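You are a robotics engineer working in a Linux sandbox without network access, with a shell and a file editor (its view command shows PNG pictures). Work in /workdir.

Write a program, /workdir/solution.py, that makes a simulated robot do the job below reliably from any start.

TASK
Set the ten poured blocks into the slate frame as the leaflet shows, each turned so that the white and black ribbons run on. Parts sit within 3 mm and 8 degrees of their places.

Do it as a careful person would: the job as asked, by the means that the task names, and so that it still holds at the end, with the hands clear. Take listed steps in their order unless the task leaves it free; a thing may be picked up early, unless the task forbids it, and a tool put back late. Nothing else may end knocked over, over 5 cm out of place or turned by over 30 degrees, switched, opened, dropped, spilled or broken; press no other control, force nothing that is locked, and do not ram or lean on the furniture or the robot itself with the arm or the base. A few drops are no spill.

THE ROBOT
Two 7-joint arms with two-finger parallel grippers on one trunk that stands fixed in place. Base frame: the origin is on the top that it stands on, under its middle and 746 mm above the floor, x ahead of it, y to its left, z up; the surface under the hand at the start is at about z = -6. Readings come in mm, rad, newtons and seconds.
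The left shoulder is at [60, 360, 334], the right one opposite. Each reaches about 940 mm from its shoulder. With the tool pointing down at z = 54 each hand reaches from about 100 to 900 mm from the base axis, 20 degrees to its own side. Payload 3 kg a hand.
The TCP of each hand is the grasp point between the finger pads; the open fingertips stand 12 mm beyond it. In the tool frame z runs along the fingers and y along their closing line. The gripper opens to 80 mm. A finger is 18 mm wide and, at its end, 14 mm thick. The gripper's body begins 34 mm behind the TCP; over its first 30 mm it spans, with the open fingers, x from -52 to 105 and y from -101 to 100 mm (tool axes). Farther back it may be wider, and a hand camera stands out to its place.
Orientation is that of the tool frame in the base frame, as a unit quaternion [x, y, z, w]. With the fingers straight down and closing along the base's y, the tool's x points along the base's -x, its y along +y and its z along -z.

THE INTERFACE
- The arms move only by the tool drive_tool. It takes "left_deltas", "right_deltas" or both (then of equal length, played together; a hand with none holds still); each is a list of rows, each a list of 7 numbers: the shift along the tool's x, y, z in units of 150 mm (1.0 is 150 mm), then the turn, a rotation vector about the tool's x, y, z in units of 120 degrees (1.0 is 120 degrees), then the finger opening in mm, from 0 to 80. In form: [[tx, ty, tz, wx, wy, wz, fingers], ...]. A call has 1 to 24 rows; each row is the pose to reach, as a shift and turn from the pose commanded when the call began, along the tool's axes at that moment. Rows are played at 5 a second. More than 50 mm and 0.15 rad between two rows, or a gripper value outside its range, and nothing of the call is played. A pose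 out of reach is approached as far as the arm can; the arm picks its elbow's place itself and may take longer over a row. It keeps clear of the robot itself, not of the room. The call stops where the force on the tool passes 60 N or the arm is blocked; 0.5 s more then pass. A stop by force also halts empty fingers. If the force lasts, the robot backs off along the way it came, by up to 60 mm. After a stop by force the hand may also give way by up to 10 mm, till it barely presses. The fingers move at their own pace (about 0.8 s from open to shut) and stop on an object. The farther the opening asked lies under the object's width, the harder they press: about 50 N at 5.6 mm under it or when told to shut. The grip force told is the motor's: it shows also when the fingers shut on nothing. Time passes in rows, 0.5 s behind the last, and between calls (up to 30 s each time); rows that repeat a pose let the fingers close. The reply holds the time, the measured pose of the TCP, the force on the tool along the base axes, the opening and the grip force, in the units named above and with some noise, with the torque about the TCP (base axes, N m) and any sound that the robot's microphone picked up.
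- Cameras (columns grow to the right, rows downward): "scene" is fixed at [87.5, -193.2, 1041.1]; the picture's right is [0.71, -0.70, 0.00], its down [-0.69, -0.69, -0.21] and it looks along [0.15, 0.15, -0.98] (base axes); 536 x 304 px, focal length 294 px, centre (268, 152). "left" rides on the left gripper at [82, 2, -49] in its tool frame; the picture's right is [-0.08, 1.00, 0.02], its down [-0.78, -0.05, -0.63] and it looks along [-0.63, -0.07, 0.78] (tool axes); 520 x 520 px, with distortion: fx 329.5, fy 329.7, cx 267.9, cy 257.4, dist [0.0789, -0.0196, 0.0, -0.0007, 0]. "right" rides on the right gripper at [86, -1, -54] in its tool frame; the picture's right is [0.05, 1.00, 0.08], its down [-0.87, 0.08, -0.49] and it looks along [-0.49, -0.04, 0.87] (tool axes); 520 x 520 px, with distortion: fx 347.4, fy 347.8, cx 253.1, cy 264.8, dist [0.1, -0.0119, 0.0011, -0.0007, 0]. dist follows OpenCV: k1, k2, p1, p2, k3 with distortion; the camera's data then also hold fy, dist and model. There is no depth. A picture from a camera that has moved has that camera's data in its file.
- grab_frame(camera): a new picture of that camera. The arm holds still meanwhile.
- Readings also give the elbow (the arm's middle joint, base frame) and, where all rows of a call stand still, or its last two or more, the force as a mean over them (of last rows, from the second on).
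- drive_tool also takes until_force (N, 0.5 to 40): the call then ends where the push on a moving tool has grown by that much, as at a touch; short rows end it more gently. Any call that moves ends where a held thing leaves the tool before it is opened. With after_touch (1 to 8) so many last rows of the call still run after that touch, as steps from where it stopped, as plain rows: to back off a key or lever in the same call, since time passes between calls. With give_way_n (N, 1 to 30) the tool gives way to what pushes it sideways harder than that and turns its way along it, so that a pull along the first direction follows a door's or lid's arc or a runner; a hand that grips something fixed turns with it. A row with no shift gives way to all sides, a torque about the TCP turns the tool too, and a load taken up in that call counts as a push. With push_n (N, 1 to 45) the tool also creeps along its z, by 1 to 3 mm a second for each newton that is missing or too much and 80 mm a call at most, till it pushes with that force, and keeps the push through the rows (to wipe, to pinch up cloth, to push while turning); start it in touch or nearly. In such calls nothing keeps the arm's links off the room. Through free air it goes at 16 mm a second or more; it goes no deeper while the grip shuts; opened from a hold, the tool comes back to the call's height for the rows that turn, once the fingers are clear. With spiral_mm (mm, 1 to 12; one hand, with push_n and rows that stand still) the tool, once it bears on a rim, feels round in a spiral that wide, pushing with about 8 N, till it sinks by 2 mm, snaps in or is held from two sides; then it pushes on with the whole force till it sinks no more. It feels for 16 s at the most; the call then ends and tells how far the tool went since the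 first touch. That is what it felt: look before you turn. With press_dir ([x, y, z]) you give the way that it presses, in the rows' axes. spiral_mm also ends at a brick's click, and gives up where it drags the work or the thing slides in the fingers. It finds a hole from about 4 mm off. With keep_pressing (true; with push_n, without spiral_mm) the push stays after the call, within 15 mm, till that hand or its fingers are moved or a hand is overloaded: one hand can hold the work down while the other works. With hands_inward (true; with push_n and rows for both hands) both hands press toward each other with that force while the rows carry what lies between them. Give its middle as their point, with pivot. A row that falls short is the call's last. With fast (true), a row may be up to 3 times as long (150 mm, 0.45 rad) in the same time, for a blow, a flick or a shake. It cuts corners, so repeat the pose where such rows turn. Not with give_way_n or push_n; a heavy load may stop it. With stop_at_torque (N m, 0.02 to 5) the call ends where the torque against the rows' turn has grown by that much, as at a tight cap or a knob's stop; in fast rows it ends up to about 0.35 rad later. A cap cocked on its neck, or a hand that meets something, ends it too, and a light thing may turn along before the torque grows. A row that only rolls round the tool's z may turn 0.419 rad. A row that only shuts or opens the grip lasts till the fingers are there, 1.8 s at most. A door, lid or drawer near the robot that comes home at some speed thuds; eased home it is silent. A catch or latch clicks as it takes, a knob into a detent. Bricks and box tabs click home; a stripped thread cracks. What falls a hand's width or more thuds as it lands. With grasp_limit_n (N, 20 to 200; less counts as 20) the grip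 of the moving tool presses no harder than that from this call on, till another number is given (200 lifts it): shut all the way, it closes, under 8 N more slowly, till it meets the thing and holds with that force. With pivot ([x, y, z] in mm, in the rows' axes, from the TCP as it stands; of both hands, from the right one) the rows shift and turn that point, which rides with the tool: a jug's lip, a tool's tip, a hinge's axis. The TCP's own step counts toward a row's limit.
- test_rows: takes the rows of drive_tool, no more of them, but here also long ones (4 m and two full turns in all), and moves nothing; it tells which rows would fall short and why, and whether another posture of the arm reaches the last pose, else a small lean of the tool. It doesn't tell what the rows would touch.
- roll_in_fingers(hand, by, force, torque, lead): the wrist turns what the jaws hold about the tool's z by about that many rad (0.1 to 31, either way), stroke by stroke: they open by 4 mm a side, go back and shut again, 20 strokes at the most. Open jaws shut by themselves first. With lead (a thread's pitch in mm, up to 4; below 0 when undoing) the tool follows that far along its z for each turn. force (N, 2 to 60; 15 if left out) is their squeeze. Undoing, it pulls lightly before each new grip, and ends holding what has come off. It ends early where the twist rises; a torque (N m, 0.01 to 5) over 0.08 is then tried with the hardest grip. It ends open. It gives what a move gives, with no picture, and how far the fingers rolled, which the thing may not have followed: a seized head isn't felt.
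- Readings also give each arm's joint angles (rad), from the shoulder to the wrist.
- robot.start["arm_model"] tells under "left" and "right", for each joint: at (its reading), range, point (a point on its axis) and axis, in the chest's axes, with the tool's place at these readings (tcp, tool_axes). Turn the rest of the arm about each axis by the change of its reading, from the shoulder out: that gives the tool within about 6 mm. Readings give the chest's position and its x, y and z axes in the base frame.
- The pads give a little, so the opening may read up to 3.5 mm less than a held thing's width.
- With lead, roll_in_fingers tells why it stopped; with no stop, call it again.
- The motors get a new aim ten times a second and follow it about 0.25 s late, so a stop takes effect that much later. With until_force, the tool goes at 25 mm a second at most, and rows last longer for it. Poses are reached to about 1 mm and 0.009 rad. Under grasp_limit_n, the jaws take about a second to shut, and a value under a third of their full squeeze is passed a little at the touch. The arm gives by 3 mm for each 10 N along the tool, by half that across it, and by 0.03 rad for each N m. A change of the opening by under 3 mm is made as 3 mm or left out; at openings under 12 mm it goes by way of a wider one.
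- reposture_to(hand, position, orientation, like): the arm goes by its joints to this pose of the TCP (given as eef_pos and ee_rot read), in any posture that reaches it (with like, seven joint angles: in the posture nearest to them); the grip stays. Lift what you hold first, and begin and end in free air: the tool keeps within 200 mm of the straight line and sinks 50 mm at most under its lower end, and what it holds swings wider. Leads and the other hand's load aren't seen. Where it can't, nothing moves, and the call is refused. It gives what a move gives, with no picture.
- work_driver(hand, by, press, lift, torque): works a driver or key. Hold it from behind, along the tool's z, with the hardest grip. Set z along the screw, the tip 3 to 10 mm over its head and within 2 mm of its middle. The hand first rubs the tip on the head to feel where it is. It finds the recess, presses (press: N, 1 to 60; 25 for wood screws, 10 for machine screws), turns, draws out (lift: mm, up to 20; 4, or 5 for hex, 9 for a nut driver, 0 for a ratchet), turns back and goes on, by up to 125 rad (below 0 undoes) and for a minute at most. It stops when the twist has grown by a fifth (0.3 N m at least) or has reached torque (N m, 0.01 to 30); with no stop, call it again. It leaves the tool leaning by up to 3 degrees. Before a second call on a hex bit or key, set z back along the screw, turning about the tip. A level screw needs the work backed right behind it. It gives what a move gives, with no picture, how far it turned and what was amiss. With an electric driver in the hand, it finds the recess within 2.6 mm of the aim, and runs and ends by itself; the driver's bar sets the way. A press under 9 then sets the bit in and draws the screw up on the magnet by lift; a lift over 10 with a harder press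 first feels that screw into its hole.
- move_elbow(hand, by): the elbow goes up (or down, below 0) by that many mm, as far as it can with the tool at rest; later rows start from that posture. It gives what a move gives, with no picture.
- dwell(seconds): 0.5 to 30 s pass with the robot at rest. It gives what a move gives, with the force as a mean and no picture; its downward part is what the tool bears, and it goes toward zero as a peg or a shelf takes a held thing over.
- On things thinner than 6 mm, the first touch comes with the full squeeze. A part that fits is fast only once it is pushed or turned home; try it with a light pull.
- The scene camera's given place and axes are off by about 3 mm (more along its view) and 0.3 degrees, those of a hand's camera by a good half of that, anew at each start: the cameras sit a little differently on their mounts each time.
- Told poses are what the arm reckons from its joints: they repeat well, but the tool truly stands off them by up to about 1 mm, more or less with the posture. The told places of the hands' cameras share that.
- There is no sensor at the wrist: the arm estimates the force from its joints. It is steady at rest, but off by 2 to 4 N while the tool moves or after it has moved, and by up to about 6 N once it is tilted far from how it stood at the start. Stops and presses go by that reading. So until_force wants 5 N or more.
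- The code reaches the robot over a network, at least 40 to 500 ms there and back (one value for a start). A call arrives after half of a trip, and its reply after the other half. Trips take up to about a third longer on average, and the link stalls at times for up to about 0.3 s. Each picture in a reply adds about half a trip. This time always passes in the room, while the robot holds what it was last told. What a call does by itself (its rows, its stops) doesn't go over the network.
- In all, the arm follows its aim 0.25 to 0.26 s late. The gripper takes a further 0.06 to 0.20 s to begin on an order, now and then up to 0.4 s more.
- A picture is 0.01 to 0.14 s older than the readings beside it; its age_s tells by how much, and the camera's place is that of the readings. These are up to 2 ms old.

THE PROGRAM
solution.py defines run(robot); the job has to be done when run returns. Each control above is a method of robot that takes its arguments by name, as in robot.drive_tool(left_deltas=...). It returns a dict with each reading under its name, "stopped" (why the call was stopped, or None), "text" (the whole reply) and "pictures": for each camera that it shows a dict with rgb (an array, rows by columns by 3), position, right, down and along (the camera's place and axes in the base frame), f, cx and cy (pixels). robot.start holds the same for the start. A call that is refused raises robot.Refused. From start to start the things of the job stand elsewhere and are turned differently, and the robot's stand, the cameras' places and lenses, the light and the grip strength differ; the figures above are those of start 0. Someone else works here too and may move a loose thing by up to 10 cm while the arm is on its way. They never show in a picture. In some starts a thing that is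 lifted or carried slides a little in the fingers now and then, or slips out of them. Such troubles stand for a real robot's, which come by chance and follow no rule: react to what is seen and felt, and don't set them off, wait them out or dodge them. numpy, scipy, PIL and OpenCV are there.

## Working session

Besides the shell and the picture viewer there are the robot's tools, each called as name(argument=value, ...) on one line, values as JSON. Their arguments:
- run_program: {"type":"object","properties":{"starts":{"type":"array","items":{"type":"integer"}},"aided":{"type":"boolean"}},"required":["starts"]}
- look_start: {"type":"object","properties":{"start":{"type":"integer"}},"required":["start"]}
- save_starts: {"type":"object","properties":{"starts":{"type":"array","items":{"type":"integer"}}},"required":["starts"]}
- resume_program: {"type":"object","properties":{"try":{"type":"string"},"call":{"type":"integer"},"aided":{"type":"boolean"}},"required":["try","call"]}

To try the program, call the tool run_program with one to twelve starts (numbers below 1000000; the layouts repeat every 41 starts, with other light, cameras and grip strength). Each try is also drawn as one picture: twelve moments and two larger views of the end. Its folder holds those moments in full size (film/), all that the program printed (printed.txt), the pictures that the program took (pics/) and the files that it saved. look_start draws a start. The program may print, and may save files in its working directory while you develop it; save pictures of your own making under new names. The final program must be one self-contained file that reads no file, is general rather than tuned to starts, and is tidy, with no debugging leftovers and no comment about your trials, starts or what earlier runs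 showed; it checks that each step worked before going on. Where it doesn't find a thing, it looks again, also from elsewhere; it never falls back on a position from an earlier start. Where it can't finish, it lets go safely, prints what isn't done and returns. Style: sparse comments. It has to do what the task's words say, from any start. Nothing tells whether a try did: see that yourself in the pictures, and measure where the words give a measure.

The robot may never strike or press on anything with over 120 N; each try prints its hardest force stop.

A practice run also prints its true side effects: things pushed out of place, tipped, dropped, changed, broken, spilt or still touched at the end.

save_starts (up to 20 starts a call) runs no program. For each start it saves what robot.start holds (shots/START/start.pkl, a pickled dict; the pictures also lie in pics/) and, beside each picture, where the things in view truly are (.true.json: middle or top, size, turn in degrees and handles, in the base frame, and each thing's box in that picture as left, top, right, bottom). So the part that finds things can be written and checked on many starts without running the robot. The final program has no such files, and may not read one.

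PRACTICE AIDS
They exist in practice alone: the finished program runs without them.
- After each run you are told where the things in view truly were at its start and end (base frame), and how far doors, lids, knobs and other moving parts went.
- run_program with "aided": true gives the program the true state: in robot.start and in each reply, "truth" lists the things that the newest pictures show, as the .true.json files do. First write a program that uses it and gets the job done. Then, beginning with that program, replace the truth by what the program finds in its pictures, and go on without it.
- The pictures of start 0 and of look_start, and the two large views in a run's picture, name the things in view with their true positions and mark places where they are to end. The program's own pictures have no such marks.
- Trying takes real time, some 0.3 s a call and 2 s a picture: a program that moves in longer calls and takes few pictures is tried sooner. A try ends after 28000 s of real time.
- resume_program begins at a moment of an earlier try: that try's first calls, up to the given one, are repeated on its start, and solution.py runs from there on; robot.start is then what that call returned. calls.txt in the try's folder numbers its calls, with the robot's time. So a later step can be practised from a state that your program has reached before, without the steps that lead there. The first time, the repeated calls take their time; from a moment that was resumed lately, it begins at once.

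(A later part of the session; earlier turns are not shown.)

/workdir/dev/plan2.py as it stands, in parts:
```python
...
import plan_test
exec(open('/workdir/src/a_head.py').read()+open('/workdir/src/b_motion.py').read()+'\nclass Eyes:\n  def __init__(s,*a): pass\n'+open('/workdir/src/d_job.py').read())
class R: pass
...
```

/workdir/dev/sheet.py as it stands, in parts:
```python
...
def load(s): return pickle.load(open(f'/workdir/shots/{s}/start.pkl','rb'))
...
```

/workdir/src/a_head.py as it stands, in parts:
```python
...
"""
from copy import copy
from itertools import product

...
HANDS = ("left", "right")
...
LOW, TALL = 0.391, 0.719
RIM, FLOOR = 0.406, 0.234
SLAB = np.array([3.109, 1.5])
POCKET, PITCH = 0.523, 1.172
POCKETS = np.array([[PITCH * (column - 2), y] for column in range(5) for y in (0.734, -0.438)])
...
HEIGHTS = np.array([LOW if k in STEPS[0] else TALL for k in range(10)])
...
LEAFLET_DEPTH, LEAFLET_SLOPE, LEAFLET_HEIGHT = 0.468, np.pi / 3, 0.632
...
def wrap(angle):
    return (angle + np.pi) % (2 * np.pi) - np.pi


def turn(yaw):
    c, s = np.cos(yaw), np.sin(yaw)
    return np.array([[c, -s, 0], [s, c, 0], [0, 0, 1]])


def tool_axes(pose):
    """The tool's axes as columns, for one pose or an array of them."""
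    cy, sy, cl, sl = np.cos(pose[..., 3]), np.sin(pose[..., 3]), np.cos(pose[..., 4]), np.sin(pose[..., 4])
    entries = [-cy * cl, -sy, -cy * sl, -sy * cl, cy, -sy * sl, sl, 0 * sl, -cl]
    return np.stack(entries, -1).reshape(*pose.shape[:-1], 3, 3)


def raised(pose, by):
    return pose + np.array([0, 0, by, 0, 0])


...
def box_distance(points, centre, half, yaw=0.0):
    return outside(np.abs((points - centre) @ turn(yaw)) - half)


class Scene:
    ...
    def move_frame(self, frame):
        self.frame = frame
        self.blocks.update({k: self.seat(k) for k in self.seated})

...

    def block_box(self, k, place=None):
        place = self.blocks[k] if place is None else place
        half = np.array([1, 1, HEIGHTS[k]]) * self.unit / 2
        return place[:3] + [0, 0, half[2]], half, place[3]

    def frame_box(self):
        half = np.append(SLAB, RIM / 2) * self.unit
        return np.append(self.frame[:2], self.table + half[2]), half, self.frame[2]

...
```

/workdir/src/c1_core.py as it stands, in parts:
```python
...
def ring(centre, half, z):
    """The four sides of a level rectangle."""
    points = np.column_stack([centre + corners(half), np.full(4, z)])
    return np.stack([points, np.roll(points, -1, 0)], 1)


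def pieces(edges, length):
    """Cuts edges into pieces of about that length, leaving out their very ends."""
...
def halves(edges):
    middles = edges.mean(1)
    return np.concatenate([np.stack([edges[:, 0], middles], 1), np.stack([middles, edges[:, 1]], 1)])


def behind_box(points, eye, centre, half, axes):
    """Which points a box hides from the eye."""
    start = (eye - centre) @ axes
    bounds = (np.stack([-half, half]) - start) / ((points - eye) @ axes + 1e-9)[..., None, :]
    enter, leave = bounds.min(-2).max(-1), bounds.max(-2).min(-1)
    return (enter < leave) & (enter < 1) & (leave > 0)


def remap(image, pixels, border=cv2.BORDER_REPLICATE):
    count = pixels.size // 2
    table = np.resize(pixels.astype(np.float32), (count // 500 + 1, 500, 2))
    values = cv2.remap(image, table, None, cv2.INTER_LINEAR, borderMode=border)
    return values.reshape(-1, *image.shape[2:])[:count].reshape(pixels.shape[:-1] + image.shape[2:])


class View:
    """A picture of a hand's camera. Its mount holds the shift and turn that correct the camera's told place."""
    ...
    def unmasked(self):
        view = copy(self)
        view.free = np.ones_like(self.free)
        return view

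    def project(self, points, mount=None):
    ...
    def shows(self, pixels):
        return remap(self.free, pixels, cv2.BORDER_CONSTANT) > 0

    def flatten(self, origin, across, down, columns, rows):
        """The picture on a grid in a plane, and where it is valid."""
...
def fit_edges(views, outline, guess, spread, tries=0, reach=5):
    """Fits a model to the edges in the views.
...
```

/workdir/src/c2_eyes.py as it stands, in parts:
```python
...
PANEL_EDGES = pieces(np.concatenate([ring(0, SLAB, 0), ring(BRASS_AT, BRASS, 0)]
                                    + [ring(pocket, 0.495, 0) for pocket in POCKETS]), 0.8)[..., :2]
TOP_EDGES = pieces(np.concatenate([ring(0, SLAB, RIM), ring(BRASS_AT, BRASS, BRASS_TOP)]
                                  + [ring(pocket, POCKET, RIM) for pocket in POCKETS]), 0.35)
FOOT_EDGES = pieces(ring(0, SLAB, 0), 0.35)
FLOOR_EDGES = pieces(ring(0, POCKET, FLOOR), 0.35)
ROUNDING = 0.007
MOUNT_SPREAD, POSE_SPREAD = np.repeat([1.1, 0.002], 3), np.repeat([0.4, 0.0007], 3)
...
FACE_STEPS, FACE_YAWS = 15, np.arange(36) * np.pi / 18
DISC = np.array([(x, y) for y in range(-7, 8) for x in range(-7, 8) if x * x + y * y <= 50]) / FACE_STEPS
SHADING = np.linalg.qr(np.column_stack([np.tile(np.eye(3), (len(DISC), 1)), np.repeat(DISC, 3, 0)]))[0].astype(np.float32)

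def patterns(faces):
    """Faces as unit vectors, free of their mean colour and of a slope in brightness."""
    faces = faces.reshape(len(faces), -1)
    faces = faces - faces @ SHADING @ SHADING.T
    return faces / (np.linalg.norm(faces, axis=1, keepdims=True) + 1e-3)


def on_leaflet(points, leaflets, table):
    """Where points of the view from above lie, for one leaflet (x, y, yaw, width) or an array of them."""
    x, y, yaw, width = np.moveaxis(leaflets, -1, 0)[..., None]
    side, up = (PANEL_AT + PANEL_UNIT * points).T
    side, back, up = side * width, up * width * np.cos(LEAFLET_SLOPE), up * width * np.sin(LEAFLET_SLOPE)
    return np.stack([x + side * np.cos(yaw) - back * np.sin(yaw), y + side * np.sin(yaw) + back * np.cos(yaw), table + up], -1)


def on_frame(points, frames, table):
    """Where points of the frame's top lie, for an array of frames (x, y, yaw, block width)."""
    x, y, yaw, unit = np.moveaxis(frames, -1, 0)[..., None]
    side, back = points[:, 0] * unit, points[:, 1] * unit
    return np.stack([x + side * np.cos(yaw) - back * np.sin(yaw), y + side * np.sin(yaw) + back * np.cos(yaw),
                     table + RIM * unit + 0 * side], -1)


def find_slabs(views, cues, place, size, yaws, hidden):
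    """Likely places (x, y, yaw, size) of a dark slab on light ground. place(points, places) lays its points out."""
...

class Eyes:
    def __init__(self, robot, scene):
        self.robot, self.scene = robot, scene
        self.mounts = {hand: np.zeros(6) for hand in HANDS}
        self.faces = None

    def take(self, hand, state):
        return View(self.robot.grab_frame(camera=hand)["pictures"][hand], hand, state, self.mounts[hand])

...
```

View /workdir/view/t.png

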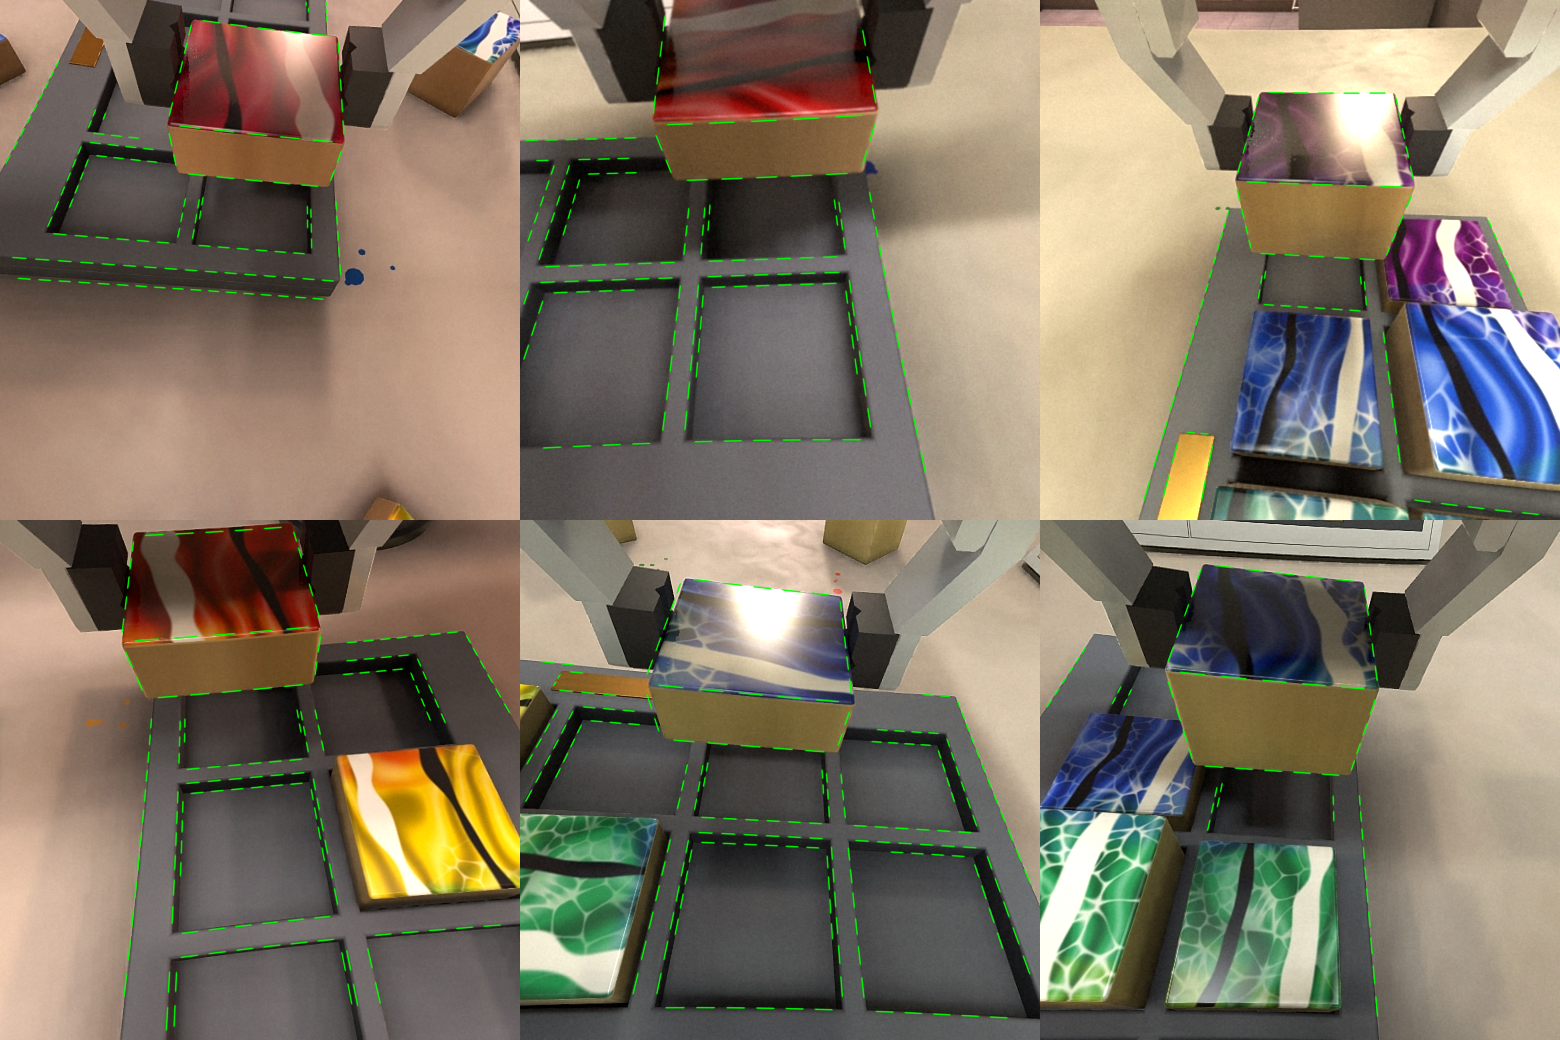

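```bash
cd /workdir && python - <<'EOF'
p='src/a_head.py'; s=open(p).read()
s=s.replace("from copy import copy\n","from collections import Counter\nfrom copy import copy\n")
s=s.replace('''def raised(pose, by):''','''def pose_of(position, axes):
    return np.r_[position, np.arctan2(-axes[0, 1], axes[1, 1]), np.arctan2(axes[2, 0], -axes[2, 2])]


def is_near(place, other_place, distance, angle=np.pi):
    return np.linalg.norm(place[:2] - other_place[:2]) < distance and abs(wrap(place[3] - other_place[3])) <= angle


def raised(pose, by):''')
s=s.replace('''    def block_box(self, k, place=None):''','''    def is_in_seat(self, k, place):
        seat = self.seat(k)
        return is_near(place, seat, 3, 0.1) and abs(place[2] - seat[2]) < 3

    def forget(self, k):
        self.seated.discard(k)
        return self.blocks.pop(k, None)

    def block_box(self, k, place=None):''')
open(p,'w').write(s)

p='src/c2_eyes.py'; s=open(p).read()
head=s[:s.index('class Eyes:')]
head=head.replace('''SHADING =''','''LEVELS = (FLOOR, RIM, FLOOR + LOW, FLOOR + TALL)  # where a block's underside can rest on the frame
SURE, LIKELY, POSSIBLE = 0.86, 0.75, 0.62         # likenesses of a face
TABLE_CORNERS = np.array([[-100, -600], [920, 740]])
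SHADING =''')
eyes='''class Load:
    """A block in a hand, with its middle and axes in the tool's axes."""

    def __init__(self, scene, hand, k, grip, pose):
        self.hand, self.k, self.grip, self.source = hand, k, grip, scene.blocks[k]
        tool = tool_axes(pose)
        self.centre = (scene.block_box(k)[0] - pose[:3]) @ tool * [1, 0, 1]
        self.axes = tool.T @ turn(pose[3] - grip.side * np.pi / 2)

    def pose(self, scene, place):
        """The tool's pose that puts the block level at that place."""
        pose = pose_of(scene.block_box(self.k, place)[0], turn(place[3]) @ self.axes.T)
        pose[:3] -= tool_axes(pose) @ self.centre
        return pose


class Eyes:
    """Measures the scene in the pictures of the hands' cameras."""

    def __init__(self, robot, scene):
        self.robot, self.scene = robot, scene
        self.mounts = {hand: np.zeros(6) for hand in HANDS}
        self.faces = None

    def take(self, hand, state):
        return View(self.robot.grab_frame(camera=hand)["pictures"][hand], hand, state, self.mounts[hand])

    def focus(self, hand, distance):
        """A point in the tool's axes that shows near the picture's middle, on the side away from the fingers."""
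        start = self.robot.start
        camera = start["pictures"][hand]
        aim = np.array(camera["along"]) - 0.12 * np.array(camera["down"])
        point = camera["position"] + distance * aim / np.linalg.norm(aim)
        return Rotation.from_quat(start[hand + "_ee_rot"]).inv().apply(point - start[hand + "_eef_pos"])

    def behind_leaflet(self, view, points):
        if self.scene.leaflet is None:
            return np.zeros(points.shape[:-1], bool)
        x, y, yaw, width = self.scene.leaflet
        axes = Rotation.from_euler("xz", [LEAFLET_SLOPE, yaw]).as_matrix()
        half = np.array([0.5, 0.37, 0.005]) * width
        return behind_box(points, view.eye, [x, y, self.scene.table] + axes[:, 1] * half[1], half, axes)

    def hidden(self, view, points, without=()):
        covered = ~view.shows(view.project(points)) | self.behind_leaflet(view, points)
        for k in self.scene.blocks.keys() - set(without):
            centre, half, yaw = self.scene.block_box(k)
            covered |= behind_box(points, view.eye, centre, half + 2, turn(yaw))
        return covered

    # ---- the leaflet

    def fit_leaflet(self, views, guess, spread):
        def lay(leaflet):
            return on_leaflet(PANEL_EDGES.reshape(-1, 2), leaflet[:4], self.scene.table + leaflet[4]).reshape(-1, 2, 3)

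        guess = np.append(guess, 0)
        front = turn(guess[2]) @ [0, -np.sin(LEAFLET_SLOPE), np.cos(LEAFLET_SLOPE)]
        sight = [view.eye - lay(guess)[0, 0] for view in views]
        views = [view for view, way in zip(views, sight) if way @ front > 0.3 * np.linalg.norm(way)]
        seen = [view.shows(view.project(lay(guess))).all(1) for view in views]
        if sum(part.mean() for part in seen) < 0.6:
            return guess, 0.0
        return fit_edges(views, lambda leaflet: [view.project(lay(leaflet)[part]) for view, part in zip(views, seen)],
                         guess, spread, 3000, 10)

    def find_leaflet(self, views):
        table = self.scene.table
        guesses = find_slabs(views, lambda r, g, b: [np.minimum(r, np.minimum(g, b))],
                             lambda points, places: on_leaflet(points, places, table), 420, np.arange(-3.4, 0.3, 0.2), self.hidden)
        fits = [self.fit_leaflet(views, guess, np.array([3, 3, 0.04, 8, 3])) for guess in guesses]
        leaflet, support = max(fits, key=lambda fit: fit[1], default=(None, 0))
        if support > 0.45:
            self.scene.leaflet = leaflet[:4]
        return support > 0.45

    def read_leaflet(self, view):
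        """Cuts each block's face out of the leaflet's view from above, and turns it all ways round."""
        spread = np.array([4, 4, 0.03, 8, 0.7])
        leaflet, _ = self.fit_leaflet([view], self.scene.leaflet, 1.5 * spread)
        leaflet, support = self.fit_leaflet([view], leaflet[:4], spread)
        disc = np.concatenate([DISC @ turn(yaw)[:2, :2] for yaw in FACE_YAWS])
        pixels = view.project(np.array([on_leaflet(pocket + disc, leaflet[:4], self.scene.table + leaflet[4]) for pocket in POCKETS]))
        if support < 0.5 or not view.shows(pixels).all():
            return False
        step = np.median(np.linalg.norm(np.diff(pixels[0], axis=0), axis=1))
        faces = remap(cv2.GaussianBlur(view.rgb, None, 0.4 * step), pixels).reshape(-1, len(DISC), 3)
        self.faces = patterns(faces).reshape(10, len(FACE_YAWS), -1)
        self.scene.leaflet = leaflet[:4]
        return True

    # ---- the frame, as x, y, z, yaw and a block's width

    def known_frame(self):
        x, y, yaw = self.scene.frame
        return np.array([x, y, self.scene.table, yaw, self.scene.unit])

    def adopt_frame(self, frame):
        self.scene.table, self.scene.unit = frame[2], frame[4]
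        self.scene.move_frame(frame[[0, 1, 3]])

    @staticmethod
    def lay(edges, frame):
        return edges @ turn(frame[3]).T * frame[4] + frame[:3]

    def frame_edges(self, view, frame):
        """The visible pieces of the frame's edges, in its own axes."""
        eye = (view.eye - frame[:3]) @ turn(frame[3]) / frame[4]
        foot = ~behind_box(FOOT_EDGES, eye, np.array([0, 0, RIM / 2]), np.append(SLAB - 0.005, RIM / 2), np.eye(3)).any(1)
        edges = [TOP_EDGES, FOOT_EDGES[foot]]
        for pocket in np.column_stack([POCKETS, np.zeros(10)]):
            at_rim = FLOOR_EDGES + (eye - pocket - FLOOR_EDGES) * (RIM - FLOOR) / (eye[2] - FLOOR)
            edges.append(pocket + FLOOR_EDGES[np.abs(at_rim[..., :2]).max((1, 2)) < POCKET - 0.03])
        edges = halves(np.concatenate(edges)) if eye[2] < 4.5 else np.concatenate(edges)
        covered = self.hidden(view, self.lay(edges, frame), self.scene.seated)
        for k in self.scene.seated:
            half = np.array([1, 1, HEIGHTS[k]]) / 2
            covered |= behind_box(edges, eye, np.append(POCKETS[k], FLOOR + half[2]), half + 0.035, np.eye(3))
        return edges[~covered.any(1)]

    def shows_frame_well(self, view):
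        edges = self.frame_edges(view, self.known_frame())
        lengthwise = np.abs(edges[:, 1, 0] - edges[:, 0, 0]) > 0.01
        return min(lengthwise.sum(), (~lengthwise).sum()) >= 14

    def fit_frame(self, views, guess, spread, tries, reach):
        edges = [self.frame_edges(view, guess) for view in views]
        if sum(map(len, edges)) < 25:
            return guess, 0.0
        return fit_edges(views, lambda frame: [view.project(self.lay(part, frame)) for view, part in zip(views, edges)],
                         guess, spread, tries, reach)

    def track_frame(self, views):
        """Measures the frame anew near its known place."""
        known = self.known_frame()
        frame, support = self.fit_frame(views, known, np.array([1.2, 1.2, 0.7, 0.008, 0]), 800, 8)
        far, far_support = self.fit_frame(views, known, np.array([3.5, 3.5, 0.7, 0.025, 0]), 5000, 26)
        if far_support > support + 0.08:
            frame, support = self.fit_frame(views, far, np.array([1, 1, 0.5, 0.008, 0]), 0, 4)
        if support > 0.55:
            self.adopt_frame(frame)
        return support > 0.55

    def find_frame(self, views):
        scene = self.scene
        guesses = find_slabs(views, lambda r, g, b: [r, r - b], lambda points, places: on_frame(points, places, scene.table),
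                             scene.unit, np.arange(0, np.pi, 0.2), self.hidden)
        guesses = [np.array([x, y, scene.table, yaw + way_round, unit if scene.frame is None else scene.unit])
                   for x, y, yaw, unit in guesses[:4] for way_round in (0, np.pi)]
        spread = np.array([3, 3, 3, 0.03, 1] if scene.frame is None else [4, 4, 0.7, 0.04, 0])
        if scene.frame is not None:
            guesses.append(self.known_frame())
        for view in views if scene.seated else []:
            for _, k, place in self.sightings(view, scene.seated, TABLE_CORNERS, FLOOR)[:3]:
                guesses.append(np.r_[place[:3] - turn(place[3]) @ [*POCKETS[k], FLOOR] * scene.unit, place[3], scene.unit])
        fits = [self.fit_frame(views, guess, spread, 1500, 8) for guess in guesses]
        if not fits:
            return False
        frame, support = self.unslipped(views, *max(fits, key=lambda fit: fit[1]), spread)
        if support > 0.6:
            self.adopt_frame(frame)
        return support > 0.6

    def unslipped(self, views, frame, support, spread):
        """The pockets also fit a column or a row off, or turned end for end: picks the best of these."""
        fits = [(frame, support)]
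        for column, row, flipped in product(range(-2, 3), (-1, 0, 1), (0, 1)):
            shift = turn(frame[3]) @ [column * PITCH, row * PITCH + flipped * POCKETS[:2, 1].sum(), 0] * frame[4]
            fits.append(self.fit_frame(views, frame + np.r_[shift, flipped * np.pi, 0], spread, 0, 4))
        return self.fit_frame(views, max(fits, key=lambda fit: fit[1])[0], spread, 500, 6)

    def calibrate(self, views):
        """Fits the frame's place and size together with both cameras' mounts."""
        frame, sights = self.known_frame(), []
        for view in views:
            edges = self.frame_edges(view, frame)
            if len(edges) < 70:
                continue
            near, _ = self.fit_frame([view], frame, np.array([3, 3, 4, 0.015, 0]), 3000, 14)
            laid = self.lay(edges, near)
            mount, support = fit_edges([view], lambda mount: [view.project(laid, mount)], view.mount, 2 * MOUNT_SPREAD)
            if support > 0.7:
                points = edges[::len(edges) // 20, 0]
                sights.append((view, points, view.project(self.lay(points, near), mount)))
        if len(sights) < 5:
            return False
        guess = np.r_[frame, np.zeros(12 + 6 * len(sights))]
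        spread = np.r_[10, 10, 10, 0.1, 3, MOUNT_SPREAD, MOUNT_SPREAD, np.tile(POSE_SPREAD, len(sights))]

        def misses(change):
            values = guess + change * spread
            mounts = dict(zip(HANDS, values[5:17].reshape(2, 6)))
            return np.concatenate([change] + [(view.project(self.lay(points, values), mounts[view.hand] + slack) - pixels).ravel() / 0.15
                                              for (view, points, pixels), slack in zip(sights, values[17:].reshape(-1, 6))])

        values = guess + least_squares(misses, np.zeros(len(guess)), loss="soft_l1", f_scale=2).x * spread
        self.adopt_frame(values[:5])
        for mount, value in zip(self.mounts.values(), values[5:17].reshape(2, 6)):
            mount[:] = value
        return True

    # ---- the blocks

    def sightings(self, view, ks, region, level):
        """(likeness, number, place) wherever the faces of these blocks may show in a region; best first."""
        scene, found = self.scene, []
        step, underside = scene.unit / FACE_STEPS, scene.table + level * scene.unit
        columns, rows = np.int32((region[1] - region[0]) / step)
        offsets = np.int32(np.round(DISC * FACE_STEPS))
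        disc = np.zeros((FACE_STEPS, FACE_STEPS), np.uint8)
        disc[tuple((offsets + FACE_STEPS // 2).T)] = 1
        for height in {HEIGHTS[k] for k in ks}:
            origin = np.append(region[0], underside + height * scene.unit)
            image, valid = view.flatten(origin, np.array([step, 0, 0]), np.array([0, step, 0]), columns, rows)
            detail = cv2.blur(np.abs(image - cv2.blur(image, (7, 7))).mean(-1), (9, 9)) / cv2.blur(image.mean(-1) + 10, (9, 9))
            y, x = np.nonzero(cv2.erode(np.uint8(valid), disc, borderValue=0) & (detail > 0.03))
            spots = origin + np.column_stack([x, y, 0 * x]) * step
            sight = view.eye - spots
            usable = (sight[:, 2] > 0.35 * np.linalg.norm(sight, axis=1)) & ~self.behind_leaflet(view, spots)
            x, y, spots = x[usable], y[usable], spots[usable]
            if not len(x):
                continue
            patches = patterns(image[y[:, None] + offsets[:, 1], x[:, None] + offsets[:, 0]])
            for k in (k for k in ks if HEIGHTS[k] == height):
                likeness = patches @ self.faces[k].T
                best, yaws = likeness.max(1), FACE_YAWS[likeness.argmax(1)]
                for _ in range(2):
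                    i = best.argmax()
                    found.append((best[i], k, np.r_[spots[i, :2], underside, yaws[i]]))
                    best[np.linalg.norm(spots - spots[i], axis=1) < scene.unit] = -1
        return sorted((sighting for sighting in found if sighting[0] > POSSIBLE), key=lambda sighting: -sighting[0])

    def fit_block(self, view, k, centre, axes, ways, spread, tries, reach, without=()):
        """Fits block k, shifting it along and turning it about the ways. Returns its middle, axes and support."""
        unit, height = self.scene.unit, HEIGHTS[k]
        half = np.array([0.5, 0.5, height / 2]) - ROUNDING
        top, bottom = ring(0, half[:2], half[2]), ring(0, half[:2], -half[2])
        edges = pieces(np.concatenate([top, bottom, np.stack([bottom[:, 0], top[:, 0]], 1)]), 0.2) * unit
        slab, slab_half, slab_yaw = self.scene.frame_box()
        for tries, reach in ((tries, reach), (0, 4)):
            laid = edges @ axes.T + centre
            covered = behind_box(laid, view.eye, centre, half * unit - 0.05, axes) | self.hidden(view, laid, [k, *without])
            covered |= behind_box(laid, view.eye, slab, slab_half + [0, 0, 0.5], turn(slab_yaw))
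            shown = edges[~covered.any(1)]
            if len(shown) < 10:
                return centre, axes, 0.0

            def moved(change):
                return centre + ways @ change[:3], Rotation.from_rotvec(ways @ change[3:]).as_matrix() @ axes

            def outline(change):
                middle, turned = moved(change)
                return [view.project(shown @ turned.T + middle)]

            change, support = fit_edges([view], outline, np.zeros(6), np.array(spread), tries, reach)
            centre, axes = moved(change)
        return centre, axes, support

    def settle(self, view, k, place):
        """A resting block's place by its edges, and their support. On the frame it may lie aslant."""
        centre, half, yaw = self.scene.block_box(k, place)
        rivals = [j for j, held in self.scene.blocks.items() if is_near(place, held, 0.8 * self.scene.unit)]
        reach = int(np.clip(2200 / np.linalg.norm(view.eye - centre), 5, 18))
        best = self.fit_block(view, k, centre, turn(yaw), np.eye(3), (2, 2, 0.8, 0.003, 0.003, 0.07), 1500, reach, rivals)
        if place[2] > self.scene.table + 5 and best[2] < 0.65:
            aslant = self.fit_block(view, k, centre, turn(yaw), np.eye(3), (3, 3, 3, 0.12, 0.12, 0.07), 12000, 2 * reach, rivals)
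            best = aslant if aslant[2] > best[2] + 0.12 else best
        centre, axes, support = best
        return np.r_[centre - [0, 0, half[2]], np.arctan2(axes[1, 0], axes[0, 0])], support

    def recognise(self, views, on_frame_too):
        """The blocks whose faces show clearly, as number: (place, support), and the places of doubtful ones."""
        scene, sightings = self.scene, []
        slab = scene.frame_box()
        for view in views:
            found = self.sightings(view, range(10), TABLE_CORNERS, 0)
            for level in LEVELS if on_frame_too else ():
                found += self.sightings(view, range(10), slab[0][:2] + np.array([[-4.2], [4.2]]) * scene.unit, level)
            sightings += [(*sighting, view) for sighting in found]
        sightings.sort(key=lambda sighting: -sighting[0])

        def can_rest(place):
            off_slab = box_distance(np.append(place[:2], slab[0][2]), *slab) / scene.unit
            return off_slab < 0.45 if place[2] > scene.table else off_slab > 0.3

        seen, claimed, doubtful = {}, [], []
        for likeness, k, place, view in sightings:
            if k in seen or any(is_near(place, taken, 0.8 * scene.unit) for taken in claimed):
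                continue
            holders = [j for j, held in scene.blocks.items() if is_near(place, held, 0.8 * scene.unit)]
            expected = k in holders and is_near(place, scene.blocks[k], scene.unit, 0.3)
            unknown = k not in scene.blocks and not holders
            if likeness > SURE or expected or (likeness > LIKELY and unknown):
                alike = [other_place for other_likeness, j, other_place, other_view in sightings
                         if j == k and other_view is view and other_likeness > likeness - 0.1
                         and is_near(place, other_place, 1.2 * scene.unit, 0.3)]
                fits = [self.settle(view, k, option) for option in alike if can_rest(option)]
                fitted, support = max(fits, key=lambda fit: fit[1], default=(place, 0.0))
                if support > 0.45 or (likeness > SURE and fits):
                    seen[k] = (fitted if support > 0.45 else place), support
                    claimed += alike
                    continue
                if likeness > SURE:
                    claimed += alike if k in scene.seated else []
            if k not in scene.blocks and (likeness > SURE or not holders):
                doubtful.append(place)
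        return seen, [place for place in doubtful if not any(is_near(place, taken, 0.8 * scene.unit) for taken in claimed)]

    def find_blocks(self, views, on_frame_too=False):
        """Notes where the loose blocks in view lie. Returns what recognise does."""
        scene = self.scene
        seen, doubtful = self.recognise(views, on_frame_too)
        for k in seen.keys() - scene.seated:
            scene.blocks[k] = place = seen[k][0]
            for j in scene.blocks.keys() - seen.keys() - scene.seated:
                if is_near(place, scene.blocks[j], 0.8 * scene.unit):
                    scene.forget(j)
        return seen, doubtful

    def locate_block(self, view, k):
        """Measures a block from close by, by its edges alone where a glare hides its face."""
        scene = self.scene
        seen, _ = self.find_blocks([view], scene.blocks[k][2] > scene.table + 5)
        if k in seen or k not in scene.blocks:
            return k in seen
        place, support = self.settle(view, k, scene.blocks[k])
        if support > 0.45:
            scene.blocks[k] = place
        return support > 0.45

    def locate_load(self, view, load):
        """Measures how the block sits in the fingers, where it may have slid."""
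        guess = view.unmasked(), load.k, view.tcp + view.tool @ load.centre, view.tool @ load.axes, view.tool
        best = self.fit_block(*guess, (0.8, 0.8, 0.8, 0.008, 0.012, 0.01), 1500, 10)
        slid = self.fit_block(*guess, (3.5, 0.8, 3.5, 0.008, 0.09, 0.01), 12000, 40)
        centre, axes, support = slid if slid[2] > best[2] + 0.06 else best
        if support > 0.38:
            load.centre, load.axes = (centre - view.tcp) @ view.tool, view.tool.T @ axes
            underside = centre - [0, 0, HEIGHTS[load.k] * self.scene.unit / 2]
            self.scene.blocks[load.k] = np.append(underside, np.arctan2(axes[1, 0], axes[0, 0]))
        return support > 0.38
'''
open(p,'w').write(head+eyes)
EOF
```

```text
(no output)
```

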